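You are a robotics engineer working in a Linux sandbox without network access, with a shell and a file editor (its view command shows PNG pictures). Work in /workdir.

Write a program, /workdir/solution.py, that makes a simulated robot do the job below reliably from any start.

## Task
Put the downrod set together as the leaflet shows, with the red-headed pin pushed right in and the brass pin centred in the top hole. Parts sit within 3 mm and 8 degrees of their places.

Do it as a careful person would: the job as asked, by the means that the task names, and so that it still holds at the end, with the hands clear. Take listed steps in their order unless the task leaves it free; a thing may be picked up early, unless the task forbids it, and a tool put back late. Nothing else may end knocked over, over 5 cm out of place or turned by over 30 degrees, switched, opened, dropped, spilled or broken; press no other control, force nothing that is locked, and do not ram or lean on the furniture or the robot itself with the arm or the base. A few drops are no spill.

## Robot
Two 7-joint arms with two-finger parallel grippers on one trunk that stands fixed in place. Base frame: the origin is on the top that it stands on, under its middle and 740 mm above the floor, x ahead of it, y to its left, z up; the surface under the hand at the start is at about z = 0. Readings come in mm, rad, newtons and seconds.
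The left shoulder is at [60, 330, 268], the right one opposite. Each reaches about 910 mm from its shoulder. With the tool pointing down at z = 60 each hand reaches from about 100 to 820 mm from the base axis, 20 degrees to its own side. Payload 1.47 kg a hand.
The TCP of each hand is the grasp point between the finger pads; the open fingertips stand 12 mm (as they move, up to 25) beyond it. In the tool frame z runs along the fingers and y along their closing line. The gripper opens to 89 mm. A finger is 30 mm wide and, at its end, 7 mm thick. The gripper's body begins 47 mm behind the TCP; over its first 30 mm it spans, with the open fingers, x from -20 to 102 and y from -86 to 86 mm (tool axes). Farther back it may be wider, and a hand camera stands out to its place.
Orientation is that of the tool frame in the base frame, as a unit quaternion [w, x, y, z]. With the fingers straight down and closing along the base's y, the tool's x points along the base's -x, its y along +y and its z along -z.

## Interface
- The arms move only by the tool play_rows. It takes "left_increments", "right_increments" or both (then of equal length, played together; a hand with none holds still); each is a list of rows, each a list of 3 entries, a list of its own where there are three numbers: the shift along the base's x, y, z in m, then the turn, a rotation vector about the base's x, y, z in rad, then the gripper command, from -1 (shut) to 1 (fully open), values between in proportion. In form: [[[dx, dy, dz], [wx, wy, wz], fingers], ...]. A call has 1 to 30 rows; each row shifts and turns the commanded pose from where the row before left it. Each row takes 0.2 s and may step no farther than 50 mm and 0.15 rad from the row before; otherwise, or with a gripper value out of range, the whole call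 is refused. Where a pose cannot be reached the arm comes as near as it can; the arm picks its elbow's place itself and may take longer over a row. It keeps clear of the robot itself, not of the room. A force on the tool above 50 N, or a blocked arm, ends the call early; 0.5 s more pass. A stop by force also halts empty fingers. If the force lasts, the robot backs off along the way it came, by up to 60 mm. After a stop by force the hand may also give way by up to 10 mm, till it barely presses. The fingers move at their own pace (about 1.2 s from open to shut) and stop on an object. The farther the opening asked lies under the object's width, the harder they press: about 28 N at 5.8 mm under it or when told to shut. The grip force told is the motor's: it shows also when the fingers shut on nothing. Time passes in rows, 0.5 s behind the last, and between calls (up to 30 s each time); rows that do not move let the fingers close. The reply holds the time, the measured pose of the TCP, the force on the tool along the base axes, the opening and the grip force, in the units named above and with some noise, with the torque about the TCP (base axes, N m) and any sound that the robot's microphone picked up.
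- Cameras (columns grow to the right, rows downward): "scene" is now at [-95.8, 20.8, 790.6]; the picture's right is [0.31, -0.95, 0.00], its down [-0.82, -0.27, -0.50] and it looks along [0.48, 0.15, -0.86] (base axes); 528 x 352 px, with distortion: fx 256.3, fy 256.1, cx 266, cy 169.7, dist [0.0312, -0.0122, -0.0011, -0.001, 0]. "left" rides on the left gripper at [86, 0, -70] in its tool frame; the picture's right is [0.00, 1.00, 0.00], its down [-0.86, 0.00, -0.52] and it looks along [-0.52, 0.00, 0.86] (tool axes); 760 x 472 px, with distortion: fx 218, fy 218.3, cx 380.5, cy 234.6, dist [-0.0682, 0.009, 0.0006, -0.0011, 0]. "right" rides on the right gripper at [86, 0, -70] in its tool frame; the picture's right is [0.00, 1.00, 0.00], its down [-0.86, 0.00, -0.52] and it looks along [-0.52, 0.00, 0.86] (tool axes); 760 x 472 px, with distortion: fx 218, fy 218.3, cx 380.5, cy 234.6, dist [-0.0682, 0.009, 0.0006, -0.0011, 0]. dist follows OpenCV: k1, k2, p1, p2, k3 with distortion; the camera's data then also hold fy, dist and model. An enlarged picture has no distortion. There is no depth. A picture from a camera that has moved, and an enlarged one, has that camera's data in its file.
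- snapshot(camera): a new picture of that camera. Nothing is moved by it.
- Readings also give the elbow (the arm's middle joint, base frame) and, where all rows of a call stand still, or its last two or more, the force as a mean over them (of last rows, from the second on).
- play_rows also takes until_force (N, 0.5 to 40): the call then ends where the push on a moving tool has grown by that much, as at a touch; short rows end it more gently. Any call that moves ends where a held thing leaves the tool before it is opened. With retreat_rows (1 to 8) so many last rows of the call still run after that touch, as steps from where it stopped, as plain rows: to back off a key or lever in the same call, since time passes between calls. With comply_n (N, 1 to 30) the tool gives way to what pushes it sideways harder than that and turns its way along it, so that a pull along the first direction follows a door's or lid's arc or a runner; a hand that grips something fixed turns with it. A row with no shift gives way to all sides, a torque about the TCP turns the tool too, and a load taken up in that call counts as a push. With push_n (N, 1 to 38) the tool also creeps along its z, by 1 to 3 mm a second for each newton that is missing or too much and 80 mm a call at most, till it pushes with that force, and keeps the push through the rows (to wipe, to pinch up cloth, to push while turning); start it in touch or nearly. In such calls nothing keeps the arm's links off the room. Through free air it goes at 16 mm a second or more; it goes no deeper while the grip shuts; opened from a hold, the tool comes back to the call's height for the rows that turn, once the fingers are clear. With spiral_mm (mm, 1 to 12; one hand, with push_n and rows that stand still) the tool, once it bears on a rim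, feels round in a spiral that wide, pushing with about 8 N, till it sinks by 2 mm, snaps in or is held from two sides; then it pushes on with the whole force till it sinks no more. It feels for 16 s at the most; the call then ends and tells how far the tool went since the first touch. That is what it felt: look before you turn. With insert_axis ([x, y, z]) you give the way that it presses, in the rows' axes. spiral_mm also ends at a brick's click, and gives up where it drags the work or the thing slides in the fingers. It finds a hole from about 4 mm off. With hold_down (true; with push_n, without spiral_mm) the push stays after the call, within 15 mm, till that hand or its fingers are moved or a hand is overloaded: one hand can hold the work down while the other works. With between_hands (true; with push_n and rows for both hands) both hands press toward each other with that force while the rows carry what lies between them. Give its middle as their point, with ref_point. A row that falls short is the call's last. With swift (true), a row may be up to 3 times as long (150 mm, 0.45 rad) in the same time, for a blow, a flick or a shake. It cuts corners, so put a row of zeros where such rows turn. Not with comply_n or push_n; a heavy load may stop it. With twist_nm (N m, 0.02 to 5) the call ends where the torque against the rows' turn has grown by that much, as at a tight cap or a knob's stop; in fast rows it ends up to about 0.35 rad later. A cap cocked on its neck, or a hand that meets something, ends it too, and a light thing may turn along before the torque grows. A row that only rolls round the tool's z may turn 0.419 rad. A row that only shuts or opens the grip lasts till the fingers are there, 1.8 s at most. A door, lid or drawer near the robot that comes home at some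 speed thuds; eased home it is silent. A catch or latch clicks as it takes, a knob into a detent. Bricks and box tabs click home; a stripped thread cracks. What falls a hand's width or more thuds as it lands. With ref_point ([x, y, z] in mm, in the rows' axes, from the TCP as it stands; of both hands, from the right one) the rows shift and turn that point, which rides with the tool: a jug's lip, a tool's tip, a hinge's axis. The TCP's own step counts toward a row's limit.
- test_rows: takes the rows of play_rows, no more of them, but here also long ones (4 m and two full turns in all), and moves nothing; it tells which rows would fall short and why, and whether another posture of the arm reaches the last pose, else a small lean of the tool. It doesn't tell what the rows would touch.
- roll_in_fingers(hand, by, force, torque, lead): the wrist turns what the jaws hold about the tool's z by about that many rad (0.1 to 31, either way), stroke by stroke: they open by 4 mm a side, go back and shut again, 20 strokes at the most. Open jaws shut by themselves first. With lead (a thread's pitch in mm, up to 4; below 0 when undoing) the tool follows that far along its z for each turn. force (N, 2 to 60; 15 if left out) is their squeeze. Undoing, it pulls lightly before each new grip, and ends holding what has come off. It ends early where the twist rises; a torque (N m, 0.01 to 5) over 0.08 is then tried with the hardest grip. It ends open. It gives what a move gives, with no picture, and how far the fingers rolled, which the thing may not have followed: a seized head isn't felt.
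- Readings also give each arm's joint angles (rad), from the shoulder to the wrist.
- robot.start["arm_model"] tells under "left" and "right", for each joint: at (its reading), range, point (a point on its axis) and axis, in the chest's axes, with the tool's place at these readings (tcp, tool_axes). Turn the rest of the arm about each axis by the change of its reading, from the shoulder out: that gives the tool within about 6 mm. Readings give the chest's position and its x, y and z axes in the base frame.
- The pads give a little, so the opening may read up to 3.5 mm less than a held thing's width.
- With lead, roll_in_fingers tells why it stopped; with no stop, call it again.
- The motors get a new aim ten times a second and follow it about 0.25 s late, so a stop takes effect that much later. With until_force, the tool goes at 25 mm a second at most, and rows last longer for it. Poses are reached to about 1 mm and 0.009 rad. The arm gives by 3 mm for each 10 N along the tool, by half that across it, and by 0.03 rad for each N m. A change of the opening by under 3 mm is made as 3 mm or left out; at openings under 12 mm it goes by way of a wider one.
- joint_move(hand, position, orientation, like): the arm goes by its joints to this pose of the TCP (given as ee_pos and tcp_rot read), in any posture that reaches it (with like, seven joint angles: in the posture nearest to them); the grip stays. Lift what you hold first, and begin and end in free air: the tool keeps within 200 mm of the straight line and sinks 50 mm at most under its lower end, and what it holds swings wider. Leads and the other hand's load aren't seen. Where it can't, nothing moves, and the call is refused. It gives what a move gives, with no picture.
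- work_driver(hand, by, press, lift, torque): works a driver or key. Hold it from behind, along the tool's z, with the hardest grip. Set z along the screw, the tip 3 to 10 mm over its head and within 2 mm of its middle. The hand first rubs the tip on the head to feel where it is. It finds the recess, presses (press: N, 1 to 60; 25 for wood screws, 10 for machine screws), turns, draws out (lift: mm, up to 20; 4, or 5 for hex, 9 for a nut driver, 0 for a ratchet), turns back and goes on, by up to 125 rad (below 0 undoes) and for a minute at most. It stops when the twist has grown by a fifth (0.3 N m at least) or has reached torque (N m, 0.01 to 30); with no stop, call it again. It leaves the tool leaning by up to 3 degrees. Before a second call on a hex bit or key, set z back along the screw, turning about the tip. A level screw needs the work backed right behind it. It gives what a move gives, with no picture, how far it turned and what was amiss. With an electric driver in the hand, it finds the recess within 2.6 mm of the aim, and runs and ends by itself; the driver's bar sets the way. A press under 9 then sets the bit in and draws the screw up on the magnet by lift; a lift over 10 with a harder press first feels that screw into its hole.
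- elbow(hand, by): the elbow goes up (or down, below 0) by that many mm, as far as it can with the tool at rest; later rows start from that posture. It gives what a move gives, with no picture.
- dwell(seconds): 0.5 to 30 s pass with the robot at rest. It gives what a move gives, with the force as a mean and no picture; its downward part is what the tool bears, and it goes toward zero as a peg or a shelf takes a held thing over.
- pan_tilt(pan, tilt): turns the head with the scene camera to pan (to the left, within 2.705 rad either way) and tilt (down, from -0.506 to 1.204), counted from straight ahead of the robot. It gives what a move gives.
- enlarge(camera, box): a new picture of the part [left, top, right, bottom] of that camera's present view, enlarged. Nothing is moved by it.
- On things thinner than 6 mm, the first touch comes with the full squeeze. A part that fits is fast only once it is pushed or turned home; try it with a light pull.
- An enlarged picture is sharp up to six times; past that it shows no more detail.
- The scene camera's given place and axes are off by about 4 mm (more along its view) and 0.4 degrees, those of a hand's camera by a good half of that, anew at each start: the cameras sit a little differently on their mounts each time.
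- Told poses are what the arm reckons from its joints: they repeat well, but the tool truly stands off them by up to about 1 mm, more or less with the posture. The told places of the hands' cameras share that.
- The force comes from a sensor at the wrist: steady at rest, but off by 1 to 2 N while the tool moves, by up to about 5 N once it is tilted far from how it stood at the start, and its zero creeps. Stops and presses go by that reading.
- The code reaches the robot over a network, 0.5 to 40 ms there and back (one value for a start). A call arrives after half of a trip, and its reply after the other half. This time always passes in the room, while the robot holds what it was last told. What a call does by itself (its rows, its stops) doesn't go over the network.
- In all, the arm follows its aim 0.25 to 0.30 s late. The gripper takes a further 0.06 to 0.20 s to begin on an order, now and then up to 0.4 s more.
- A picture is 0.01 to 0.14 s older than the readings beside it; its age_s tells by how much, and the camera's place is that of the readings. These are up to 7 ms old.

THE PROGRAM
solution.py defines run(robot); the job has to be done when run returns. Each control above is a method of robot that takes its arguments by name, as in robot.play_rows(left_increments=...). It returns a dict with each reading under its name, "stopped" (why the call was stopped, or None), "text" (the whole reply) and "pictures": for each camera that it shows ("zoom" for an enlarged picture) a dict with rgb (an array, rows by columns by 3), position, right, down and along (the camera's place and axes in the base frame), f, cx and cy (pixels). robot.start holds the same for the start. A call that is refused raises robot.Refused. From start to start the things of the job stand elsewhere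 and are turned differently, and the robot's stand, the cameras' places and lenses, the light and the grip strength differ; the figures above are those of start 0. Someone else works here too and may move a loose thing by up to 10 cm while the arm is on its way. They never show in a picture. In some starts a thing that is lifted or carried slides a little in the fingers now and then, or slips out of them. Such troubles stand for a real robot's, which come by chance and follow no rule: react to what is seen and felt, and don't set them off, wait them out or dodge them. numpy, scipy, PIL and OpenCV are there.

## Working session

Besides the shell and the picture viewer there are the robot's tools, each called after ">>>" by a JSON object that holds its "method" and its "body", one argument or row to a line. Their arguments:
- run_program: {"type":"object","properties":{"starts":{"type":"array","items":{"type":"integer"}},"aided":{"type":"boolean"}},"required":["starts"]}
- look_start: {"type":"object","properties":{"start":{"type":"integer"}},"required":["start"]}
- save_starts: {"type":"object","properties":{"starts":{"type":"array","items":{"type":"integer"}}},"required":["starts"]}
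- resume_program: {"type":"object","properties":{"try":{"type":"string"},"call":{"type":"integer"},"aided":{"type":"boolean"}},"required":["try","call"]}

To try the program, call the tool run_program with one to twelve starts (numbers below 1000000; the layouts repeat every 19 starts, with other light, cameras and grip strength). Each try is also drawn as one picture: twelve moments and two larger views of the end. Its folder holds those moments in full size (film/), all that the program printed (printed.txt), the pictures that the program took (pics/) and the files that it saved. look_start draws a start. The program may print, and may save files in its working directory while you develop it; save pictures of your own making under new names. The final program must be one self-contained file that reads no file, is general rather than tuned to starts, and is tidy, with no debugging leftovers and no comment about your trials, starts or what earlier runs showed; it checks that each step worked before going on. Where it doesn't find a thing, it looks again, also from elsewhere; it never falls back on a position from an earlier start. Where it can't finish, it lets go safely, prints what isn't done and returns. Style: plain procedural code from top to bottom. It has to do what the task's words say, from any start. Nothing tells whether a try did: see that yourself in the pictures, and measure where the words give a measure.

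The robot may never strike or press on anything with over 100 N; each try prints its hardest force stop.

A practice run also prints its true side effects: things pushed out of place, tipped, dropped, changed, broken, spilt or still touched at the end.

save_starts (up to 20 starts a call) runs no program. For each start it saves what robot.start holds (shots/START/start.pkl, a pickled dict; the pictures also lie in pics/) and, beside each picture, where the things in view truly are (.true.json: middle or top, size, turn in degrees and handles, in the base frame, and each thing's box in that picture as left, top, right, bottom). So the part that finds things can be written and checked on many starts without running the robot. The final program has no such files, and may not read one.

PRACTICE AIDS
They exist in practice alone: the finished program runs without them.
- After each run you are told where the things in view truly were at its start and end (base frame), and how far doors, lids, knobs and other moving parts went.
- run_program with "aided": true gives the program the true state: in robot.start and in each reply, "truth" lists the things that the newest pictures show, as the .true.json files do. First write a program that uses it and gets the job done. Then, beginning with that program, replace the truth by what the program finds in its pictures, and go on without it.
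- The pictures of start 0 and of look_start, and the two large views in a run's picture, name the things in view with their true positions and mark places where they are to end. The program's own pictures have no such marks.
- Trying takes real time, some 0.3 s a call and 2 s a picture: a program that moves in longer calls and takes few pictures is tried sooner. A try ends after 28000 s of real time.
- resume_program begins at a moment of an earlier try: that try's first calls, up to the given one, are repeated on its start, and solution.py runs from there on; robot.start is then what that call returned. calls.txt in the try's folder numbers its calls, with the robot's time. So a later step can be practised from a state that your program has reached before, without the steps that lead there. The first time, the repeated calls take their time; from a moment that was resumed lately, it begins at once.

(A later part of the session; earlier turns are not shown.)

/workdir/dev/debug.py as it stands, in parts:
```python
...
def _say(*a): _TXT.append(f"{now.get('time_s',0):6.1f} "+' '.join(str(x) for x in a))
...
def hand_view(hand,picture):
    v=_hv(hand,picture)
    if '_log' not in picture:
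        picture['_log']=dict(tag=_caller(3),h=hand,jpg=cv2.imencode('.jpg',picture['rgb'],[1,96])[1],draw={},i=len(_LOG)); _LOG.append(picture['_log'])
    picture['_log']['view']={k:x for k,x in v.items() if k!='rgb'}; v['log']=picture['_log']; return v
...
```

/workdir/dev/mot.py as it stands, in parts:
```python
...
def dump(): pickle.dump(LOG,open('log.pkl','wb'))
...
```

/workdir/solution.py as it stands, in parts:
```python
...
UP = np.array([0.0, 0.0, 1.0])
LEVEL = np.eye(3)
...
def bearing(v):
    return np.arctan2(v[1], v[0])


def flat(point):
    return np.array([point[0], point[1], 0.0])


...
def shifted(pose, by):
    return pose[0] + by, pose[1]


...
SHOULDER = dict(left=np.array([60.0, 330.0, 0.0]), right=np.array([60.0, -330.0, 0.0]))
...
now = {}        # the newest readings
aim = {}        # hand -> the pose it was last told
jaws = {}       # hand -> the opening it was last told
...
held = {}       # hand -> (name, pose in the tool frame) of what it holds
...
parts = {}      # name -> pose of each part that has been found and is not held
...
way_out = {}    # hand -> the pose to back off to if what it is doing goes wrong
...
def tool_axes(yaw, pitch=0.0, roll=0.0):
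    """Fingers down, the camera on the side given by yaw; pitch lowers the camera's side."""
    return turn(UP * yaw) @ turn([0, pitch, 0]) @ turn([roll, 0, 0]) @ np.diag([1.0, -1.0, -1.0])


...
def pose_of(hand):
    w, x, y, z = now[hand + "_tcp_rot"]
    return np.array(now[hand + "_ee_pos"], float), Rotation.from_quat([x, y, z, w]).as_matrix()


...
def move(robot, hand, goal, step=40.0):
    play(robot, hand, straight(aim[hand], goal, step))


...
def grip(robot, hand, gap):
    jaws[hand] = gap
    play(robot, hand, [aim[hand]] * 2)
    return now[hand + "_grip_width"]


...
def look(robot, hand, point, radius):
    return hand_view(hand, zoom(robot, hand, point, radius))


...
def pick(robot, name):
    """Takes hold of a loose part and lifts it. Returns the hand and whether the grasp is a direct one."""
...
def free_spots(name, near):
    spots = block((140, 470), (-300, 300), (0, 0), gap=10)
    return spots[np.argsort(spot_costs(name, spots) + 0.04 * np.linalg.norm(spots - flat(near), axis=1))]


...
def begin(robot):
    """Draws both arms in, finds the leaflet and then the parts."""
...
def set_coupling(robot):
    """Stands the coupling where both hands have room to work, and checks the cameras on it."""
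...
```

```bash
cd /workdir && f=runs/018_start6/log.txt; grep -B3 -A1 "SETBACK" $f | cut -c1-200; echo; grep -B4 -A3 "SETBACK" runs/018_start1/log.txt | cut -c1-200 | head -40
```

```text
 134.5 r go<calibrate 16 [ 190.8 -119.7  150.9] yaw 59 lean 0 F [-0.5, 0.1, -0.1] w 41.4 q [ 0.4 -0.9  0.6  2.9  0.5  1.1 -0.4]  
 138.7 r go<calibrate 16 [ 190.4 -120.5   79.6] yaw -28 lean 0 F [-0.3, 0.1, 0.4] w 41.4 q [ 0.2 -0.8  1.   2.9  0.9  1.   0.9]  
 141.5 r go<calibrate 9 [ 190.5 -120.   260.2] yaw -28 lean 0 F [-0.5, -0.3, -0.1] w 41.4 q [ 0.1 -1.1  0.6  2.6  0.5  1.5  0.9]  
 141.5 !! SETBACK the coupling was not where it was expected
 141.5 == STEP coupling
--
 211.9   cal left [ 2.19  1.63 -0.88 -0.22  3.07  0.98] [ 188.36 -119.23   -0.  ] 0.14614066664928885
 211.9 == STEP rod
 218.3 l go<approach 22 [251.9  45.9 295.3] yaw -46 lean 0 F [-0.6, -0.2, -0.4] w 40.3 q [-1.2  0.7  2.4  2.3 -0.5  1.4  0.6] stopped in row 20 (left hand): the arm was blocked; the commanded pose is 
 218.3 !! SETBACK stopped in row 20 (left hand): the arm was blocked; the commanded pose is now the measured one
 218.3 == STEP rod
--
 249.9   fit coupling fit_rod<step # [37] 0.74 at [ 188.49 -118.87    0.18] d [ 0.06 -0.19  0.17] rot [0. 0. 0.] yaw 0.1
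 249.9 == STEP red
 253.4 l park<go 16 [272.   78.7 278. ] yaw 47 lean 1 F [0.0, 0.4, -0.2] w 20.1 q [-1.4  0.7  2.4  2.4 -0.5  1.4  2.1] stopped in row 11 (left hand): the arm was blocked (forearm on something outside)
 253.4 !! SETBACK stopped in row 11 (left hand): the arm was blocked (forearm on something outside); the commanded pose is now the measured one
 253.4 == STEP red
 254.6 l park<go 10 [271.3  80.2 279. ] yaw 47 lean 1 F [-0.2, -0.3, -0.4] w 20.1 q [-1.4  0.7  2.4  2.4 -0.5  1.4  2.1] stopped in row 4 (left hand): the arm was blocked (forearm on something outside
 254.6 !! SETBACK stopped in row 4 (left hand): the arm was blocked (forearm on something outside); the commanded pose is now the measured one
 254.6 == STEP red
 255.8 l park<go 10 [270.2  80.8 279.9] yaw 47 lean 1 F [-0.3, -0.1, -0.7] w 20.1 q [-1.4  0.7  2.5  2.4 -0.5  1.4  2.1] stopped in row 4 (left hand): the arm was blocked (forearm on something outside
 255.8 !! SETBACK stopped in row 4 (left hand): the arm was blocked (forearm on something outside); the commanded pose is now the measured one
 255.8 == STEP red
 257.8 l park<go 10 [268.6  81.5 280.6] yaw 47 lean 1 F [-0.2, 0.0, -0.5] w 20.1 q [-1.4  0.7  2.5  2.4 -0.4  1.4  2.1] stopped in row 4 (left hand): the arm was blocked (forearm on something outside)
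 257.8 !! SETBACK stopped in row 4 (left hand): the arm was blocked (forearm on something outside); the commanded pose is now the measured one
 257.8 == STEP red
 260.1 l park<go 9 [269.  116.2 294.5] yaw 56 lean 1 F [0.0, -0.1, -0.8] w 20.1 q [-1.6  0.8  2.6  2.4 -0.4  1.4  2.2] stopped in row 5 (left hand): the arm was blocked; the commanded pose is now the 
 260.1 !! SETBACK stopped in row 5 (left hand): the arm was blocked; the commanded pose is now the measured one
 260.1 == STEP red
--
 574.5   fit rod refit_rod<refit_hole # [92] 0.43 at [ 162.24 -119.27   -0.14] d [-14.2  -0.7  -2.1] rot [-0.16  3.28 -0.  ] yaw 0.5
 576.8 r move<fit_pin 6 [ 244.3 -117.7  152.5] yaw -180 lean 3 F [-0.4, -0.2, 0.3] w 6.1 q [ 0.7 -0.6  0.2  2.8  0.1  0.9 -2.3]  
 576.8   fit rod refit_rod<refit_hole # [93] 0.53 at [ 179.14 -118.82    1.88] d [8.61 0.06 2.26] rot [-0.08 -1.69  0.  ] yaw 0.5
 576.8 !! SETBACK the brass pin would not go through its hole
 578.4 r move<recover 2 [ 260.  -118.1  155.3] yaw -180 lean 0 F [-0.5, -0.2, 0.0] w 6.1 q [ 0.7 -0.5  0.1  2.8  0.1  0.9 -2.4]  

  78.4   cal left [-2.31 -1.09  2.54 -1.17  0.68  0.13] [351.06 102.11   0.05] -0.19927660974830944
  89.8 l park<go 44 [231.6 575.4 339.5] yaw 169 lean 0 F [-0.4, 0.0, -0.1] w 20.4 q [-1.2 -0.6  0.2  2.3  0.1  1.5  1.9]  
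  98.5 r go<calibrate 31 [350.1 101.5  80.4] yaw -30 lean 0 F [-0.2, 0.1, 0.1] w 19.9 q [ 0.4  0.4  0.6  2.  -0.3  0.8  1.7]  
 101.2 r go<calibrate 9 [350.9 101.9 260.2] yaw -30 lean 0 F [-0.4, 0.1, 0.1] w 19.9 q [ 0.4  0.2  0.7  1.8 -0.1  1.2  1.6]  
 101.2 !! SETBACK the right hand cannot get round the coupling
 101.2 == STEP coupling
 106.4 r go<approach 17 [298.7 132.  190.9] yaw 60 lean 0 F [-0.2, 0.1, -0.3] w 51.1 q [ 0.3  0.3  0.9  1.9 -0.3  1.1  0.2]  
 106.4   scan # 10 {'brass': [301.0, 245.0], 'red': [177.0, 245.0], 'coupling': [352.0, 103.0]} (array([242.02, 125.82]), 0)
--
 177.3 l feel<take 13 [319.4 504.5 136.7] yaw 90 lean 0 F [-0.3, 0.1, -0.1] w 40.3 q [-0.8 -0.4  0.2  2.7  0.1  0.8  0.9]  
 179.2 l grip<take 2 [319.4 504.5 136.8] yaw 90 lean 0 F [-0.3, 0.1, 0.1] w 20.9 q [-0.8 -0.4  0.2  2.7  0.1  0.8  0.9]  
 180.7 l move<take 3 [319.2 504.  181.9] yaw 90 lean 0 F [-0.2, 0.3, -1.2] w 20.9 q [-0.8 -0.5  0.2  2.6  0.1  1.   0.9]  
 185.6 l go<fit_rod 21 [349.6 101.1 187.3] yaw -30 lean 0 F [0.0, 0.2, -0.1] w 0.0 q [ 0.  -0.4  0.6  2.5  0.2  1.  -0.1] stopped in row 23 (left hand): the held thing left the tool; the commanded pos
 185.6 !! SETBACK stopped in row 23 (left hand): the held thing left the tool; the commanded pose is now the measured one
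 188.4 l go<search 9 [349.7 101.  299.9] yaw -0 lean 0 F [-0.1, 0.1, -0.2] w 0.0 q [-0.1 -0.5  0.6  2.2  0.3  1.3  0.4]  
 188.4   scan # 24 {'cup': [203.0, 15.0], 'cover': [381.0, 234.0], 'ball': [280.0, 340.0], 'brass': [301.0, 245.0], 'red': [175.0, 247.0]} (array([240.86, 125.81]), -1)
 191.8 l go<search 8 [350.5   0.6 380.3] yaw 0 lean 0 F [0.0, 0.3, 0.0] w 0.0 q [-0.1 -0.2  0.8  1.7  0.1  1.5  0.7]  
```

View /workdir/runs/018_start6/film.png

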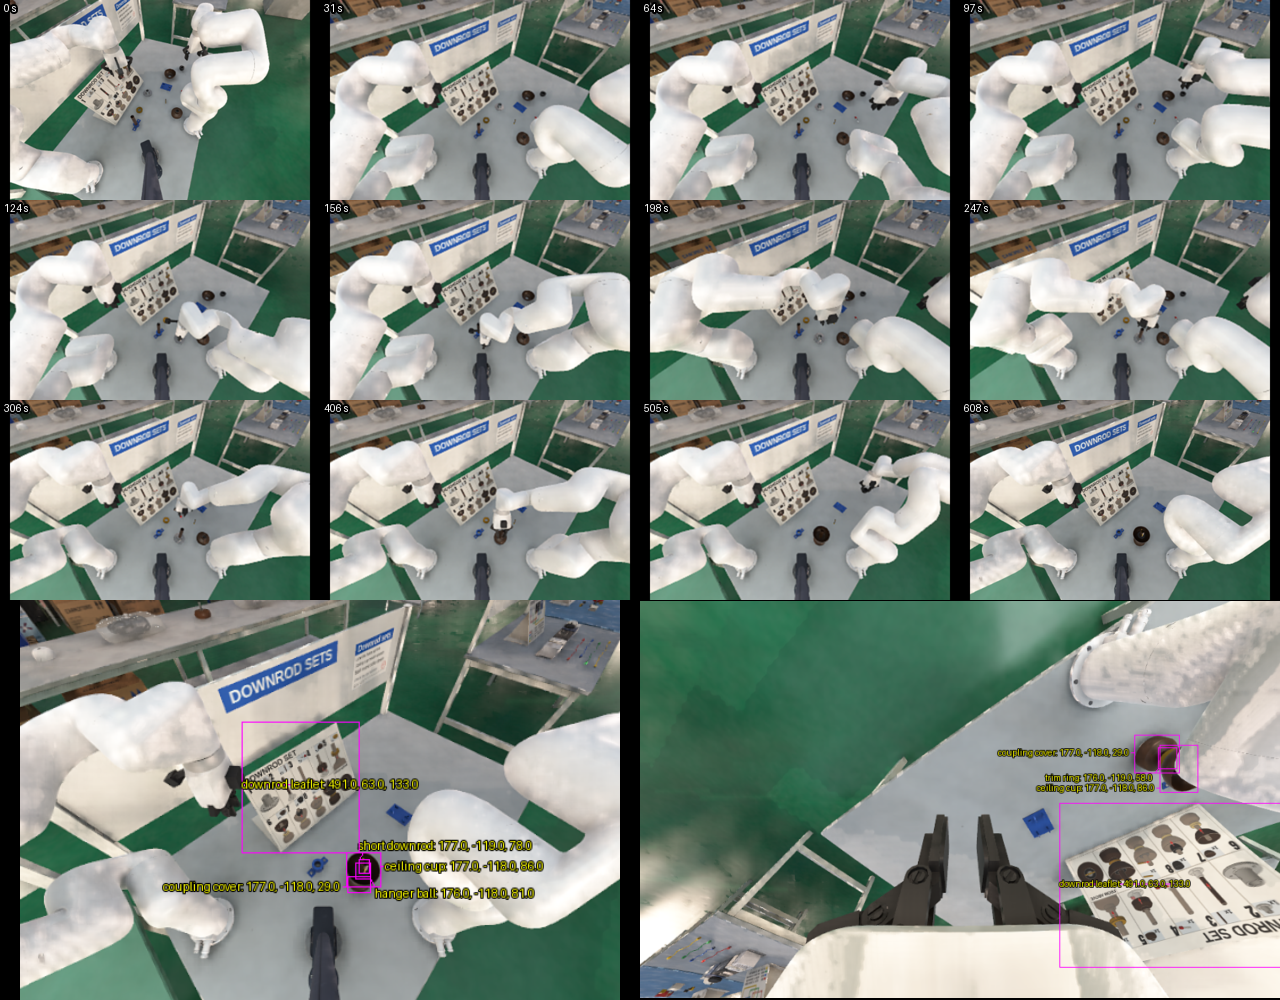

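```bash
cd /workdir && for s in 2 4; do f=runs/018_start$s/log.txt; echo "--- $s"; grep -n "fit_rod\|measure_set" $f | grep " fit " | head -5 | cut -c1-170;  awk '/STEP red/{p=1} /STEP cover/{p=0} p' $f | grep "fit_pin" | grep -v "unreach" | sed 's/ q \[[^]]*\]//; s/refit_hole<fit_pin//; s/measure_load<fit_pin//; s/<fit_pin//' | cut -c1-140 | head -42; done
```

```text
--- 2
64: 160.4   fit rod measure_load<fit_rod # [21] 0.72 at [ 189.26 -111.59   49.47] d [0.13 0.5  0.19] rot [-0.08  0.4   0.14] yaw -179.6
65: 160.4   fit coupling fit_rod<step # [22] 0.68 at [ 189.94 -111.85    0.11] d [-0.04 -0.32  0.18] rot [0.   0.   0.08] yaw 0.6
66: 160.4   fit rod measure_load<fit_rod # [22] 0.78 at [ 189.21 -111.46   49.03] d [-0.03  0.15  0.44] rot [-0.03 -0.2  -0.12] yaw -179.4
73: 175.7   fit rod refit_rod<measure_set # [23] 0.79 at [ 189.19 -111.83    4.66] d [-0.75  0.02 -0.14] rot [-0.18  0.45 -1.71] yaw -1.1
74: 175.7   fit coupling fit_rod<step # [24] 0.70 at [ 190.41 -111.9     0.02] d [ 0.06 -0.5  -0.09] rot [ 0.    0.   -0.13] yaw 0.5
 196.8 l go 15 [ 282.5 -121.5   36.5] yaw -177 lean 35 F [0.5, -0.4, -0.5] w 12.8  
 196.8   fit coupling  # [28] 0.76 at [ 189.71 -111.45   -0.3 ] d [-0.7   0.46 -0.33] rot [0.   0.   0.25] yaw 0.7
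 196.8   fit red  # [28] 0.57 at [ 226.42 -112.47   21.32] d [ 0.12 -0.69 -0.67] rot [-0.   -0.11 -0.76] yaw 90.4
 198.4 l move 2 [ 267.9 -120.2   36.1] yaw -178 lean 35 F [0.3, -0.2, -0.2] w 12.8  
 198.4   fit coupling  # [29] 0.74 at [ 189.73 -111.62   -0.48] d [ 0.03 -0.17 -0.17] rot [0. 0. 0.] yaw 0.7
 198.4   fit red  # [29] 0.63 at [ 211.98 -110.45   20.57] d [-0.38 -0.04  0.73] rot [-0.   -0.3  -0.06] yaw 90.1
 199.7 l move 1 [ 266.  -121.1   36.1] yaw -178 lean 35 F [0.0, -0.2, -0.3] w 12.8  
 202.2 l move 8 [ 254.7 -120.8   35.9] yaw -178 lean 35 F [-0.2, -0.4, -2.3] w 12.8  
 202.2   fit coupling  # [30] 0.69 at [ 186.34 -111.23   -0.41] d [-3.4   0.38  0.07] rot [0.   0.   0.19] yaw 0.9
 204.5 l move 6 [ 271.3 -121.    35.7] yaw -178 lean 35 F [0.0, -0.1, -0.1] w 12.8  
 204.5   fit coupling  # [31] 0.74 at [ 187.4  -111.47   -0.53] d [ 1.06 -0.23 -0.12] rot [ 0.    0.   -0.42] yaw 0.5
 205.8 l move 1 [ 265.3 -120.8   35.6] yaw -178 lean 35 F [0.3, -0.4, -0.1] w 12.8  
 205.8   fit coupling  # [32] 0.74 at [ 187.39 -111.07   -0.41] d [-0.01  0.4   0.11] rot [0.   0.   0.09] yaw 0.6
 205.8   fit red  # [32] 0.69 at [ 209.22 -110.6    20.38] d [0.05 0.05 0.4 ] rot [-0.   -0.65  0.02] yaw 89.7
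 207.1 l move 1 [ 263.3 -120.8   35.3] yaw -178 lean 35 F [0.3, -0.4, -0.3] w 12.8  
 209.7 l move 8 [ 252.  -120.5   34.8] yaw -178 lean 35 F [0.4, -0.3, -0.5] w 12.8  
 209.7   fit coupling  # [33] 0.70 at [ 187.2  -111.45   -0.5 ] d [-0.19 -0.38 -0.08] rot [ 0.    0.   -0.15] yaw 0.4
 214.8 l feel 20 [ 222.  -120.9   35.3] yaw -178 lean 35 F [0.4, -0.1, -0.3] w 12.8  
 214.8   fit coupling  # [34] 0.66 at [ 181.01 -111.2    -0.45] d [-6.18  0.25  0.04] rot [0.   0.   0.15] yaw 0.6
 219.1 l move 16 [ 270.1 -120.6   35. ] yaw -178 lean 35 F [0.1, -0.2, -0.5] w 12.8  
 219.1   fit coupling  # [35] 0.73 at [ 189.17 -111.28   -0.38] d [ 8.15 -0.08  0.07] rot [ 0.    0.   -0.41] yaw 0.2
 220.4 l move 1 [ 268.3 -121.6   37.2] yaw -178 lean 35 F [0.4, 0.0, -0.2] w 12.8  
 220.4   fit coupling  # [36] 0.75 at [ 189.33 -111.41   -0.51] d [ 0.16 -0.13 -0.12] rot [0.   0.   0.07] yaw 0.3
 220.4   fit red  # [36] 0.66 at [ 212.14 -111.41   21.85] d [-0.29  0.13  0.4 ] rot [ 0.   -0.26  0.14] yaw 90.0
 221.7 l move 1 [ 265.9 -121.7   37. ] yaw -178 lean 35 F [0.6, -0.3, -0.3] w 12.8  
 224.2 l move 8 [ 254.7 -121.3   36.4] yaw -178 lean 35 F [1.1, -0.5, -0.8] w 12.8  
 224.2   fit coupling  # [37] 0.69 at [ 183.03 -110.69   -0.5 ] d [-6.3   0.72  0.  ] rot [0.   0.   0.77] yaw 1.0
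 226.5 l move 6 [ 270.9 -121.5   37.1] yaw -178 lean 35 F [0.4, -0.4, 0.0] w 12.8  
 226.5   fit coupling  # [38] 0.76 at [ 182.71 -110.73   -0.53] d [-0.32 -0.04 -0.03] rot [ 0.    0.   -0.16] yaw 0.9
 229.2 l go 1 [ 274.5 -119.7   37.1] yaw -177 lean 35 F [0.1, -0.2, -0.5] w 12.8  
 229.2   fit coupling  # [39] 0.77 at [ 182.67 -110.88   -0.51] d [-0.04 -0.14  0.02] rot [ 0.    0.   -0.01] yaw 0.8
 229.2   fit red  # [39] 0.61 at [ 217.45 -110.36   21.85] d [ 0.7  -0.01 -0.12] rot [-0.   -1.37  0.01] yaw 88.3
 230.8 l move 2 [ 261.9 -119.5   34.6] yaw -177 lean 36 F [0.1, -0.1, -0.2] w 12.8  
 230.8   fit coupling  # [40] 0.75 at [ 182.84 -110.85   -0.49] d [0.17 0.03 0.02] rot [0.   0.   0.02] yaw 0.9
 230.8   fit red  # [40] 0.67 at [ 204.84 -111.32   21.16] d [-0.15  0.07 -0.52] rot [-0.    1.38  0.12] yaw 93.2
 232.1 l move 1 [ 259.8 -119.5   35.8] yaw -177 lean 35 F [0.7, -0.1, -0.6] w 12.8  
 234.6 l move 8 [ 247.9 -119.6   35. ] yaw -177 lean 35 F [0.4, -0.2, -0.1] w 12.8  
 234.6   fit coupling  # [41] 0.71 at [ 182.67 -110.85   -0.46] d [-0.18 -0.01  0.03] rot [ 0.    0.   -0.19] yaw 0.7
 239.7 l feel 20 [ 218.6 -119.6   35.3] yaw -177 lean 35 F [2.0, -0.1, -0.2] w 12.8  
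 239.7   fit coupling  # [42] 0.66 at [ 181.74 -110.79   -0.21] d [-0.92  0.06  0.25] rot [0.   0.   0.08] yaw 0.8
 243.1 l move 3 [ 240.1 -118.7   35.1] yaw -177 lean 35 F [0.0, -0.5, 0.0] w 22.3  
--- 4
104: 192.5   fit rod measure_load<fit_rod # [23] 0.76 at [223.42 128.07  48.57] d [ 1.07 -0.31  2.24] rot [-0.03  0.68  2.26] yaw -3.6
105: 192.5   fit coupling fit_rod<step # [24] 0.70 at [222.87 127.01   0.07] d [0.51 0.21 0.09] rot [ 0.    0.   -0.11] yaw 178.7
106: 192.5   fit rod measure_load<fit_rod # [24] 0.82 at [223.23 127.87  47.85] d [-0.28  0.08  0.81] rot [-0.01 -0.3   0.03] yaw -3.6
113: 204.9   fit rod refit_rod<measure_set # [25] 0.78 at [221.79 126.7    4.83] d [-1.09 -0.31  0.03] rot [ 0.    0.32 -1.24] yaw 177.4
114: 204.9   fit coupling fit_rod<step # [26] 0.74 at [222.72 126.86   0.17] d [0.12 0.18 0.11] rot [0.   0.   0.01] yaw 178.7
 253.6 l go 11 [130.1 118.2  37.8] yaw -3 lean 35 F [-0.7, -0.5, 0.7] w 12.9  
 253.6   fit coupling  # [34] 0.75 at [223.13 126.53   0.08] d [ 0.41 -0.33 -0.1 ] rot [ 0.    0.   -0.21] yaw 178.5
 253.6   fit red  # [34] 0.63 at [186.94 127.89  21.1 ] d [0.01 0.25 0.51] rot [-0.   -1.11  0.14] yaw 90.9
 255.2 l move 2 [144.5 117.6  37.5] yaw -4 lean 35 F [-0.6, -0.2, 1.2] w 12.9  
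 255.2   fit coupling  # [35] 0.76 at [222.9  126.47   0.03] d [-0.22 -0.06 -0.05] rot [0.   0.   0.04] yaw 178.5
 255.2   fit red  # [35] 0.71 at [201.63 126.84  21.86] d [-0.   -0.01  0.26] rot [-0.   -0.15 -0.12] yaw 89.0
 256.6 l move 1 [145.4 117.7  36.3] yaw -4 lean 35 F [-0.5, -0.4, 0.8] w 12.9  
 259.2 l move 8 [156.9 118.   36.4] yaw -4 lean 35 F [-0.3, -0.2, -0.2] w 12.9  
 259.2   fit coupling  # [36] 0.68 at [225.89 126.67  -0.1 ] d [ 2.98  0.2  -0.13] rot [0.   0.   0.14] yaw 178.7
 261.5 l move 6 [140.  118.5  36.9] yaw -4 lean 35 F [-0.3, -0.5, 0.7] w 12.9  
 261.5   fit coupling  # [37] 0.75 at [226.1  126.23  -0.05] d [ 0.22 -0.44  0.05] rot [0.   0.   0.23] yaw 178.9
 262.9 l move 1 [147.4 117.2  35.7] yaw -3 lean 35 F [-0.4, -0.6, 0.8] w 12.9  
 262.9   fit coupling  # [38] 0.76 at [226.19 126.45   0.02] d [0.08 0.22 0.07] rot [ 0.    0.   -0.03] yaw 178.9
 262.9   fit red  # [38] 0.70 at [204.71 126.63  20.17] d [-0.09  0.13  0.23] rot [ 0.   -0.19  0.12] yaw 88.9
 264.3 l move 1 [149.2 117.3  36.7] yaw -3 lean 35 F [-0.5, -0.9, 0.6] w 12.9  
 266.8 l move 8 [160.3 117.5  36.3] yaw -3 lean 35 F [-0.2, -0.7, 1.0] w 12.9  
 266.8   fit coupling  # [39] 0.72 at [226.15 126.21  -0.02] d [-0.04 -0.24 -0.04] rot [0.   0.   0.26] yaw 179.1
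 272.0 l feel 20 [190.  117.2  36.3] yaw -3 lean 35 F [-0.8, -0.5, 1.2] w 12.9  
 272.0   fit coupling  # [40] 0.68 at [232.45 126.38  -0.31] d [ 6.3   0.17 -0.29] rot [ 0.    0.   -0.46] yaw 178.7
 276.4 l move 16 [144.  117.7  36.6] yaw -3 lean 35 F [-0.2, -0.6, 0.7] w 12.9  
 276.4   fit coupling  # [41] 0.76 at [231.67 126.17  -0.27] d [-0.78 -0.21  0.04] rot [ 0.    0.   -0.15] yaw 178.5
 277.8 l move 1 [153.6 117.9  37.8] yaw -3 lean 35 F [-0.2, -0.4, 0.7] w 12.9  
 277.8   fit coupling  # [42] 0.76 at [231.72 126.23   0.01] d [0.05 0.06 0.29] rot [ 0.  0. -0.] yaw 178.5
 277.8   fit red  # [42] 0.69 at [210.96 127.16  22.37] d [ 0.05 -0.03 -0.12] rot [-0.    0.03 -0.  ] yaw 88.9
 279.2 l move 1 [154.7 117.8  37.6] yaw -3 lean 35 F [-0.5, -0.3, 0.5] w 12.9  
 281.8 l move 8 [166.5 117.8  37.6] yaw -4 lean 35 F [-0.6, -0.4, -1.6] w 12.9  
 281.8   fit coupling  # [43] 0.69 at [238.62 126.21  -0.08] d [ 6.9  -0.02 -0.09] rot [ 0.    0.   -0.18] yaw 178.3
 284.1 l move 6 [148.7 118.   37.5] yaw -4 lean 35 F [-0.3, -0.7, 0.7] w 12.9  
 284.1   fit coupling  # [44] 0.75 at [238.76 126.17   0.02] d [ 0.13 -0.04  0.1 ] rot [0.   0.   0.23] yaw 178.6
 287.0 l go 1 [146.  118.3  37.4] yaw -4 lean 35 F [-0.3, -0.7, 0.6] w 12.9  
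 287.0   fit coupling  # [45] 0.75 at [238.81 126.1   -0.04] d [ 0.05 -0.07 -0.06] rot [ 0.    0.   -0.01] yaw 178.6
 287.0   fit red  # [45] 0.66 at [203.17 127.53  21.42] d [-0.09  0.22  0.37] rot [ 0.   -0.75  0.22] yaw 89.8
 288.6 l move 2 [159.9 118.6  37.1] yaw -3 lean 35 F [-0.2, -0.6, 0.8] w 12.9  
 288.6   fit coupling  # [46] 0.76 at [238.93 126.07   0.03] d [ 0.12 -0.03  0.07] rot [ 0.    0.   -0.03] yaw 178.5
 288.6   fit red  # [46] 0.72 at [217.38 127.41  21.81] d [ 0.06  0.   -0.04] rot [-0.    0.26  0.02] yaw 88.6
 290.0 l move 1 [161.7 117.7  36.8] yaw -3 lean 35 F [-0.5, -0.6, 0.9] w 12.9  
 292.6 l move 8 [172.5 118.   36.3] yaw -3 lean 35 F [-0.3, -0.6, 0.5] w 12.9  
 292.6   fit coupling  # [47] 0.73 at [239.66 126.39   0.04] d [0.73 0.32 0.01] rot [ 0.    0.   -0.08] yaw 178.4
 298.0 l feel 21 [204.1 117.8  36.3] yaw -3 lean 35 F [0.5, -0.4, 1.0] w 12.9  
 298.0   fit coupling  # [48] 0.67 at [242.19 126.87   0.05] d [2.52 0.48 0.01] rot [ 0.    0.   -0.22] yaw 178.2
 301.5 l move 3 [182.3 118.7  36.4] yaw -3 lean 35 F [-0.7, -0.8, 1.0] w 22.6  
```

```bash
cd /workdir && grep " l " runs/018_start3/log.txt | grep "go<\|park" | sed 's/ F \[[^]]*\]//' | cut -c1-130 | head -40
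```

```text
  18.0 l park<begin 13 [232.4 576.  339.7] yaw 170 lean 0 w 20.4 q [-0.8 -0.6 -0.1  2.3 -0.   1.5  2.1]  
  30.0 l go<search 27 [350.    0.2 379.3] yaw 0 lean 0 w 20.4 q [ 0.2 -0.1  0.6  1.7  0.1  1.5  0.8]  
  34.5 l go<search 13 [350.  279.9 379.5] yaw 0 lean 0 w 20.4 q [ 0.  -0.6  0.1  2.1  0.1  1.6  0.1]  
  39.7 l go<approach 12 [183.5 157.1 190.3] yaw -45 lean 12 w 51.5 q [ 0.5 -0.8  0.4  2.7  0.3  1.4 -0.1]  
  42.3 l go<pick 3 [225.2 198.7  90.4] yaw -45 lean 12 w 51.5 q [ 0.4 -0.6  0.4  2.9  0.2  1.  -0.3]  
  53.5 l go<put_down 12 [220.1 -67.6  82.7] yaw -98 lean 11 w 0.0 q [ 0.6  0.3  0.7  2.2 -0.3  0.9 -0.3] stopped in row 13 (left h
  58.0 l go<search 18 [220.1 -67.3 300.7] yaw -0 lean 0 w 0.0 q [ 0.4 -0.2  0.7  2.   0.1  1.3  1.1]  
  63.7 l go<approach 15 [ 155.3 -108.2  191.2] yaw -75 lean 0 w 51.2 q [ 0.6 -0.   0.7  2.2  0.   1.   0. ]  
  65.9 l go<pick 3 [213.5 -92.3  91.5] yaw -75 lean 0 w 51.2 q [ 0.6  0.2  0.6  2.3 -0.2  0.7  0. ]  
  75.3 l go<put_down 1 [210.  -89.5  80.6] yaw -68 lean 0 w 31.6 q [ 0.6  0.2  0.6  2.3 -0.2  0.7  0.2]  
  90.8 l park<go 36 [232.6 575.8 340.4] yaw 170 lean 0 w 20.4 q [-0.8 -0.6 -0.1  2.3 -0.1  1.5  2.1]  
 129.8 l go<calibrate 29 [209.6 -89.2 260.5] yaw 16 lean 0 w 20.4 q [ 0.3 -0.2  0.8  2.1  0.1  1.2  1.4]  
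 132.7 l go<calibrate 9 [209.8 -89.1  79.7] yaw 16 lean 0 w 20.4 q [ 0.4  0.2  0.8  2.3 -0.3  0.7  1.7]  
 136.9 l go<calibrate 16 [210.1 -89.3 149.9] yaw -70 lean 0 w 20.4 q [ 0.2  0.   1.   2.3 -0.   0.9  0. ]  
 141.1 l go<calibrate 16 [209.4 -88.5  80.3] yaw -156 lean 0 w 20.4 q [ 0.1  0.4  1.1  2.3 -0.5  0.7 -1.1]  
 144.0 l go<calibrate 9 [209.8 -89.8 260.1] yaw -156 lean 0 w 20.4 q [-0.6  0.3  1.9  2.  -0.3  1.2 -1.2]  
 151.7 l go<approach 28 [385.  396.6 301.1] yaw 15 lean 0 w 40.3 q [-2.2  0.8  2.4  2.3 -0.5  1.5  0.6]  
 154.1 l go<pick 3 [368.5 454.5 200.1] yaw 15 lean 0 w 40.3 q [-2.3  0.9  2.1  2.5 -0.7  1.3  0.5]  
 157.6 l go<approach 11 [340.9 402.9 300.6] yaw -30 lean 0 w 40.3 q [-2.2  1.1  2.4  2.3 -0.6  1.7 -0. ]  
 160.1 l go<pick 3 [370.6 454.5 200.3] yaw -30 lean 0 w 40.3 q [-2.2  1.1  2.1  2.5 -0.9  1.5 -0.1]  
 174.6 l go<fit_rod 23 [209.3 -89.4 188. ] yaw -147 lean 0 w 20.7 q [-0.3  0.7  1.7  2.2 -0.7  1.2 -0.8]  
 190.2 l go<measure_set 24 [209.1 -89.8 197.9] yaw 3 lean 0 w 50.1 q [-0.6  0.1  1.9  2.2 -0.2  1.   1.4]  
 198.5 l park<go 29 [231.9 575.5 340.4] yaw 170 lean 0 w 19.9 q [-2.8  1.1  2.4  2.2 -0.6  1.8  2.8]  
 312.4 l go<approach 37 [445.3 397.7 168.8] yaw -75 lean 0 w 66.9 q [-1.6  1.4  2.   2.3 -1.2  1.8 -0.6]  
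 314.6 l go<pick 3 [503.6 413.2  68.8] yaw -75 lean 0 w 66.9 q [-1.5  1.5  1.7  2.2 -1.5  1.6 -0.6]  
 327.5 l go<search 15 [503.1 411.9 299.7] yaw 0 lean 0 w 0.0 q [-1.5  1.1  2.   1.9 -1.   1.8  0.6]  
 333.4 l go<approach 15 [447.1 397.4 169. ] yaw -75 lean 0 w 67.2 q [-1.6  1.5  2.   2.3 -1.3  1.8 -0.5]  
 335.6 l go<pick 3 [504.7 413.5  68.6] yaw -75 lean 0 w 67.2 q [-1.5  1.6  1.7  2.2 -1.5  1.7 -0.6]  
 349.2 l go<thread 22 [175.2 -91.4 199.4] yaw 2 lean 0 w 46.5 q [-0.1  1.   1.8  2.1 -1.   1.5  2.1]  
 363.7 l go<put_down 14 [264.1 196.4 103.5] yaw -43 lean 1 w 20.4 q [-1.4  1.6  1.9  2.9 -1.2  1.7  0.8] stopped in row 15 (left h
 367.6 l go<thread 14 [175.5 -91.9 198.6] yaw 3 lean 0 w 20.4 q [-0.2  0.9  1.8  2.1 -0.9  1.4  2. ]  
 371.5 l go<put_down 15 [262.6 200.2 103.4] yaw -42 lean 1 w 20.4 q [-1.4  1.6  2.   2.9 -1.2  1.7  0.8] stopped in row 16 (left h
 375.5 l go<thread 14 [175.1 -92.7 198.6] yaw 3 lean 0 w 20.4 q [-0.2  0.9  1.8  2.1 -0.9  1.4  2. ]  
 379.4 l go<put_down 15 [261.4 199.3 103.7] yaw -42 lean 0 w 20.4 q [-1.4  1.6  1.9  2.9 -1.2  1.7  0.8] stopped in row 16 (left h
```

```bash
cd /workdir && for s in 2 5 6; do f=runs/018_start$s/log.txt; echo "--- $s";  awk '/STEP brass/{p=1} p' $f | grep "fit_pin\|refit_hole\|pin_offset" | grep -v "unreach" | grep -v "fit brass pin_offset.* 0\.[0-4]. at" | sed 's/ q \[[^]]*\]//; s/refit_rod<refit_hole//; s/measure_load<fit_pin//; s/<fit_pin//; s/yaw [-0-9]* lean//' | cut -c1-125 | head -36; done; python3 - <<'E'
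import pickle
s=pickle.load(open('/workdir/shots/0/start.pkl','rb'))
for j in s['arm_model']['left']['joints'] if 'joints' in s['arm_model']['left'] else s['arm_model']['left'].items(): print(j)
E
```

```text
--- 2
 479.7 r go 31 [ 261.9 -109.1  157. ]  0 F [-0.2, 0.1, 0.0] w 5.9  
 479.7   fit rod  # [72] 0.68 at [ 181.53 -110.49    5.56] d [-0.86 -0.21  0.09] rot [-0.07 -0.03  0.  ] yaw 0.8
 479.7   fit brass  # [72] 0.76 at [ 213.12 -109.12  134.77] d [ 0.13 -0.1  -0.29] rot [ 0.    0.69 -0.18] yaw -173.7
 481.3 r move 2 [ 247.2 -109.5  156.2]  1 F [-0.4, -0.1, -0.1] w 5.9  
 481.3   fit rod  # [73] 0.64 at [ 181.86 -110.43    5.55] d [ 0.41 -0.12 -0.01] rot [-0.05 -0.26 -0.  ] yaw 0.8
 481.3   fit brass  # [73] 0.84 at [ 198.35 -110.21  133.67] d [ 0.05  0.   -0.48] rot [-0.    0.22 -0.04] yaw -168.7
 482.6 r move 1 [ 244.2 -109.6  155.4]  1 F [-0.3, 0.3, 0.1] w 5.9  
 485.2 r move 8 [ 232.5 -109.6  155.1]  1 F [-0.4, 0.0, 0.1] w 5.9  
 485.2   fit rod  # [74] 0.62 at [ 182.44 -110.27    5.59] d [1.24 0.03 0.04] rot [-0.03 -0.39  0.  ] yaw 0.8
 489.7 r feel 17 [ 209.4 -110.   155.6]  1 F [-0.3, 0.0, 0.1] w 5.9  
 489.7   fit rod  # [75] 0.60 at [ 182.07 -110.13    5.69] d [0.62 0.06 0.11] rot [-0.03 -0.29 -0.  ] yaw 0.8
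 493.0 r move 3 [ 231.6 -109.8  155.2]  1 F [-0.4, -0.2, 0.1] w 16.0  
 497.4   fit brass pin_offset<check_pin # [77] 0.77 at [ 161.01 -110.16  133.82] d [-0.76 -0.14  0.14] rot [-0.07  0.16  0.  
--- 5
 470.2 r go 20 [179.6  93.4 156.2]  0 F [-0.2, 0.3, -0.2] w 5.9  
 470.2   fit rod  # [66] 0.81 at [259.26  93.33   5.34] d [ 0.61  0.38 -0.33] rot [ 0.05 -0.05 -0.  ] yaw -0.1
 470.2   fit brass  # [66] 0.71 at [228.55  93.51 132.84] d [ 0.22 -0.08 -0.28] rot [-0.    0.59 -0.16] yaw -11.6
 471.8 r move 2 [194.   92.9 155.7]  0 F [-0.4, 0.1, -0.2] w 5.9  
 471.8   fit rod  # [67] 0.72 at [259.07  93.17   5.26] d [-0.07 -0.02 -0.08] rot [ 0.03  0.05 -0.  ] yaw -0.1
 471.8   fit brass  # [67] 0.84 at [243.4   92.99 132.72] d [ 0.25 -0.03 -0.28] rot [ 0.   -0.29 -0.18] yaw -64.2
 473.2 r move 1 [195.3  93.3 155.4]  0 F [0.0, 0.3, -0.4] w 5.9  
 475.8 r move 8 [206.7  93.6 155.1]  0 F [-0.1, 0.4, -0.2] w 5.9  
 475.8   fit rod  # [68] 0.67 at [258.46  93.72   5.58] d [-0.73  0.63  0.31] rot [0.07 0.21 0.  ] yaw -0.1
 480.3 r feel 17 [230.2  93.5 155.5]  0 F [-0.2, 0.4, 0.0] w 5.9  
 480.3   fit rod  # [69] 0.64 at [258.77  93.43   5.12] d [-0.21 -0.12 -0.46] rot [0.07 0.11 0.  ] yaw -0.1
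 483.7 r move 3 [208.1  93.6 155.1]  0 F [0.1, 0.3, -0.1] w 15.8  
 501.2   fit brass pin_offset<check_pin # [71] 0.80 at [279.11  92.76 133.51] d [-0.79  0.12  0.1 ] rot [-0.21  0.65 -0.  ] y
--- 6
 546.8 r go 33 [ 260.6 -119.3  155.2]  0 F [-0.4, 0.1, -0.5] w 6.1  
 546.8   fit rod  # [83] 0.65 at [ 179.84 -118.99    5.26] d [-0.41 -0.19  0.  ] rot [ 0.05 -0.08  0.  ] yaw 0.4
 546.8   fit brass  # [83] 0.73 at [ 211.61 -119.65  131.79] d [-0.32 -0.09  0.23] rot [0.   0.07 0.06] yaw 116.6
 548.4 r move 2 [ 246.1 -119.2  154.9]  0 F [-0.3, -0.3, 0.0] w 6.1  
 548.4   fit rod  # [84] 0.68 at [ 179.67 -118.53    5.28] d [0.02 0.59 0.02] rot [ 0.18 -0.09 -0.  ] yaw 0.4
 548.4   fit brass  # [84] 0.80 at [ 196.93 -119.23  131.78] d [-0.09  0.04  0.08] rot [-0.   -0.16  0.11] yaw 84.0
 549.8 r move 1 [ 242.7 -119.1  154.9]  0 F [-0.3, 0.0, -0.6] w 6.1  
 552.4 r move 8 [ 232.  -118.6  155.7]  0 F [-0.3, 0.2, 0.0] w 6.1  
 552.4   fit rod  # [85] 0.69 at [ 180.39 -118.55    5.23] d [ 0.96  0.44 -0.05] rot [ 0.26 -0.82 -0.  ] yaw 0.4
 557.2 r feel 18 [ 208.1 -117.7  158.5]  1 F [3.2, -0.5, 5.4] w 6.1  
 557.2   fit rod  # [86] 0.46 at [ 163.82 -115.71    0.5 ] d [-14.5    3.49  -4.72] rot [ 0.98  3.47 -0.  ] yaw 0.4
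 561.4 r move 15 [ 248.9 -119.   154.2]  0 F [-0.5, -0.3, 0.1] w 6.1  
 561.4   fit rod  # [87] 0.69 at [ 194.64 -123.67    6.38] d [22.04 -5.49  6.17] rot [-1.59 -5.74 -0.  ] yaw 0.5
 562.7 r move 1 [ 245.8 -119.   154. ]  0 F [-0.8, 0.1, 0.1] w 6.1  
 562.7   fit rod  # [88] 0.67 at [ 177.56 -118.17    5.34] d [-2.57  1.49 -0.26] rot [0.54 1.02 0.  ] yaw 0.5
 562.7   fit brass  # [88] 0.87 at [ 196.7  -119.69  131.75] d [ 0.1  -0.25 -1.06] rot [ 0.    1.64 -0.27] yaw 174.8
 564.1 r move 1 [ 242.8 -119.   154. ]  2 F [0.0, -0.1, 0.0] w 6.1  
 566.7 r move 8 [ 231.8 -119.   154.5]  2 F [1.7, -0.2, 1.1] w 6.1  
 566.7   fit rod  # [89] 0.47 at [ 168.64 -116.15    1.46] d [-11.5    3.39  -3.85] rot [ 1.02  2.38 -0.  ] yaw 0.5
 569.1 r move 6 [ 249.1 -119.   154.3]  2 F [-0.2, -0.2, -0.3] w 6.1  
 569.1   fit rod  # [90] 0.65 at [ 177.91 -118.38    2.03] d [3.27 0.34 0.72] rot [ 0.1 -0.8  0. ] yaw 0.5
 570.5 r move 1 [ 241.2 -118.4  152.9]  2 F [-0.4, -0.1, -0.2] w 6.1  
 570.5   fit rod  # [91] 0.55 at [ 176.65 -117.86    1.97] d [ 0.77  0.77 -0.05] rot [ 0.28 -0.08  0.  ] yaw 0.5
 570.5   fit brass  # [91] 0.73 at [ 192.92 -118.76  130.08] d [-0.1  -0.14 -0.8 ] rot [ 0.    1.28 -0.23] yaw 173.9
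 571.9 r move 1 [ 239.  -118.3  152.9]  3 F [-0.3, 0.1, -0.4] w 6.1  
 574.5 r move 8 [ 228.2 -117.5  153.3]  3 F [1.3, -0.3, 0.5] w 6.1  
 574.5   fit rod  # [92] 0.43 at [ 162.24 -119.27   -0.14] d [-14.2  -0.7  -2.1] rot [-0.16  3.28 -0.  ] yaw 0.5
 576.8 r move 6 [ 244.3 -117.7  152.5]  3 F [-0.4, -0.2, 0.3] w 6.1  
 576.8   fit rod  # [93] 0.53 at [ 179.14 -118.82    1.88] d [8.61 0.06 2.26] rot [-0.08 -1.69  0.  ] yaw 0.5
 579.7 r go 1 [ 253.6 -118.3  153.2]  3 F [-0.5, -0.1, 0.0] w 6.1  
 579.7   fit rod  # [94] 0.72 at [ 177.41 -118.08    2.5 ] d [2.55 0.55 0.68] rot [ 0.26 -0.81  0.  ] yaw 0.5
 579.7   fit brass  # [94] 0.72 at [ 205.78 -118.63  128.76] d [0.02 0.   0.44] rot [ 0.   -0.17  0.  ] yaw 47.5
 581.4 r move 2 [ 239.7 -118.2  153.3]  3 F [-0.2, -0.1, -0.2] w 6.1  
 581.4   fit rod  # [95] 0.68 at [ 177.59 -118.38    5.29] d [2.24 0.36 2.81] rot [ 0.05 -1.01  0.  ] yaw 0.5
 581.4   fit brass  # [95] 0.77 at [ 192.01 -118.51  128.86] d [-0.25  0.01  0.02] rot [ 0.   -0.07 -0.  ] yaw 39.7
 582.8 r move 1 [ 236.7 -118.1  156.1]  3 F [-0.5, -0.2, -0.2] w 6.1  
('at', [-0.48398, -0.27035, 0.1302, 2.2527, 0.03787, 1.15733, 2.76774])
('range', [[-3.05433, 3.05433], [-2.02458, 2.05949], [-3.05433, 3.05433], [-0.05236, 3.15905], [-3.05433, 3.05433], [-1.65806, 3.10669], [-3.05433, 3.05433]])
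('point', [[60.0, 330.0, 0.0], [60.0, 330.0, 0.0], [-9.3, 293.6, 282.4], [38.3, 310.9, 296.3], [360.4, 434.0, 229.6], [360.4, 434.0, 229.6], [431.1, 461.7, 132.6]])
('axis', [[0.0, 0.0, -1.0], [-0.4653, 0.8851, 0.0], [0.2364, 0.1243, -0.9637], [-0.3506, 0.9359, 0.0347], [-0.8525, -0.3342, 0.4018], [-0.365, 0.931, 0.0], [0.0, 0.0, 1.0]])
('slides', [False, False, False, False, False, False, False])
('tcp', [431.1, 461.8, -17.2])
('tool_axes', [[-1.0, 0.0003, 0.0], [0.0003, 1.0, 0.0], [0.0, 0.0, -1.0]])
```

```bash
cd /workdir && cat > dev/exp_drop.py <<'E'

import pickle
def tidy_elbow(robot,hand):
    q=now[hand+"_joint angles"]
    if abs(q[2])>0.5:
        now.update(robot.elbow(hand=hand,by=300)); _say('  elbow',np.round(q,1),'->',np.round(now[hand+"_joint angles"],1),pose_of(hand)[0]-aim[hand][0])
    q=now[hand+"_joint angles"]
    if abs(q[2])>0.5 and aim[hand][0][2]>180:
        o,a=aim[hand]; like=[-bearing(o-SHOULDER[hand]),q[1]*np.cos(q[2]),0,q[3],0,q[5],q[6]]
        x,y,z,w=Rotation.from_matrix(a).as_quat()
        try:
            now.update(robot.joint_move(hand=hand,position=o.tolist(),orientation=[w,x,y,z],like=[float(v) for v in like])); _say('  joint_move',np.round(q,1),'->',np.round(now[hand+"_joint angles"],1),pose_of(hand)[0]-aim[hand][0],now['text'][:100])
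        except robot.Refused as e: _say('refused',e)
_go=go
def go(robot,hand,goal,then=()):
    ok=_go(robot,hand,goal,then)
    if ok: tidy_elbow(robot,hand)
    return ok
def _run(robot):
    rng=np.random.default_rng(int(robot.start['left_ee_pos'][0]*10))
    begin(robot)
    _say([k for k in now]); _say(now['text'])
    set_coupling(robot)
    data=[]
    for name in ('rod','cover','ball','cup','coupling','ring'):
        try:
            hand,_=pick(robot,name)
            for spot in free_spots(name,aim[hand][0])[[0,10,30,60]]:
                if go(robot,hand,(spot+UP*(150 if name=='rod' else rng.uniform(90,130)),tool_axes(bearing(spot-SHOULDER[hand])+rng.uniform(-0.8,0.8),-rng.uniform(0.9,1.2)))): break
            held.pop(hand); grip(robot,hand,88); parts[name]=(spot,LEVEL)
            move(robot,hand,shifted(aim[hand],UP*100))
            jaws[hand]=20
            shots=[]
            for d,z,tw in (((0,0),300,0),((30,60),200,0.8),((0,0),140,-0.5)):
                if go(robot,hand,(spot+[*d,z],tool_axes(tw))):
                    r=robot.enlarge(camera=hand, box=[180, 25, 580, 273]); v=hand_view(hand,r["pictures"]["zoom"]); v.pop('log')
                    truth=r.get('truth') or now.get('truth')
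                    t=[x for x in truth if x['name']==dict(rod='short downrod',cover='coupling cover',ball='hanger ball',cup='ceiling cup',coupling='motor coupling',ring='trim ring')[name]]
                    z2=None
                    if t:
                        z2=look(robot,hand,np.array(t[0].get('middle'),float),90 if name=='rod' else 65); z2.pop('log'); parts[name]=(flat(t[0]['middle']),LEVEL)
                    shots.append(dict(view=v,close=z2,truth=t))
            data.append(dict(name=name,shots=shots,parts=dict(parts),world=dict(world)))
            pickle.dump(data,open('drops.pkl','wb'))
        except Setback as e:
            _say('!!',e); held.clear(); way_out.clear()
E
cat src/[a-f]_*.py dev/debug.py dev/exp_drop.py > solution.py; python3 -m py_compile solution.py; python3 -c "
import json;print(json.dumps(json.load(open('shots/0/pics/000_scene.true.json')))[:700])" 2>/dev/null || ls shots/0 shots/0/*
```

```text
{"time_s": 0.0, "things": [{"name": "motor coupling", "centre": [408.0, 221.0, 18.0], "size": [72.0, 72.0, 36.0], "yaw": -171.0, "tilt": 0, "foot_top_z": [0.0, 36.0], "box": [248, 143, 267, 160]}, {"name": "short downrod", "centre": [370.0, 405.0, 73.0], "size": [21.0, 21.0, 145.0], "yaw": -60.0, "tilt": 0, "foot_top_z": [0.0, 145.0], "box": [195, 120, 209, 146]}, {"name": "red-headed pin", "centre": [428.0, 70.0, 5.0], "size": [50.0, 13.0, 13.0], "yaw": -121.0, "tilt": 13, "foot_top_z": [-5.0, 15.0], "box": [293, 153, 304, 163]}, {"name": "coupling cover", "centre": [204.0, 430.0, 23.0], "size": [80.0, 80.0, 46.0], "yaw": 135.0, "tilt": 0, "foot_top_z": [0.0, 46.0]}, {"name": "trim ring", "
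```

```bash
cd /workdir && sed -i "s/t\[0\].get('middle')/t[0]['centre']/; s/t\[0\]\['middle'\]/t[0]['centre']/" dev/exp_drop.py && sed -i "s/truth=r.get('truth') or now.get('truth')/truth=r.get('truth') or now.get('truth'); truth=truth['things'] if isinstance(truth,dict) else truth/" dev/exp_drop.py && cat src/[a-f]_*.py dev/debug.py dev/exp_drop.py > solution.py; python3 -m py_compile solution.py; grep -n "truth" dev/*.py | grep -v exp_drop | head -5
```

```text
dev/base.py:42:def truth(r,n): return [t for t in r['truth'] if t['name']==n][0]
dev/layouts.py:5:def truth(n):
dev/layouts.py:13:        T=truth(n); im=np.full((260,380,3),255,np.uint8); s=0.3
dev/mot.py:59:def tr(n): return [t for t in now['truth'] if t['name']==n][0]
dev/mot.py:91:        for t in now.get('truth',[]):
```

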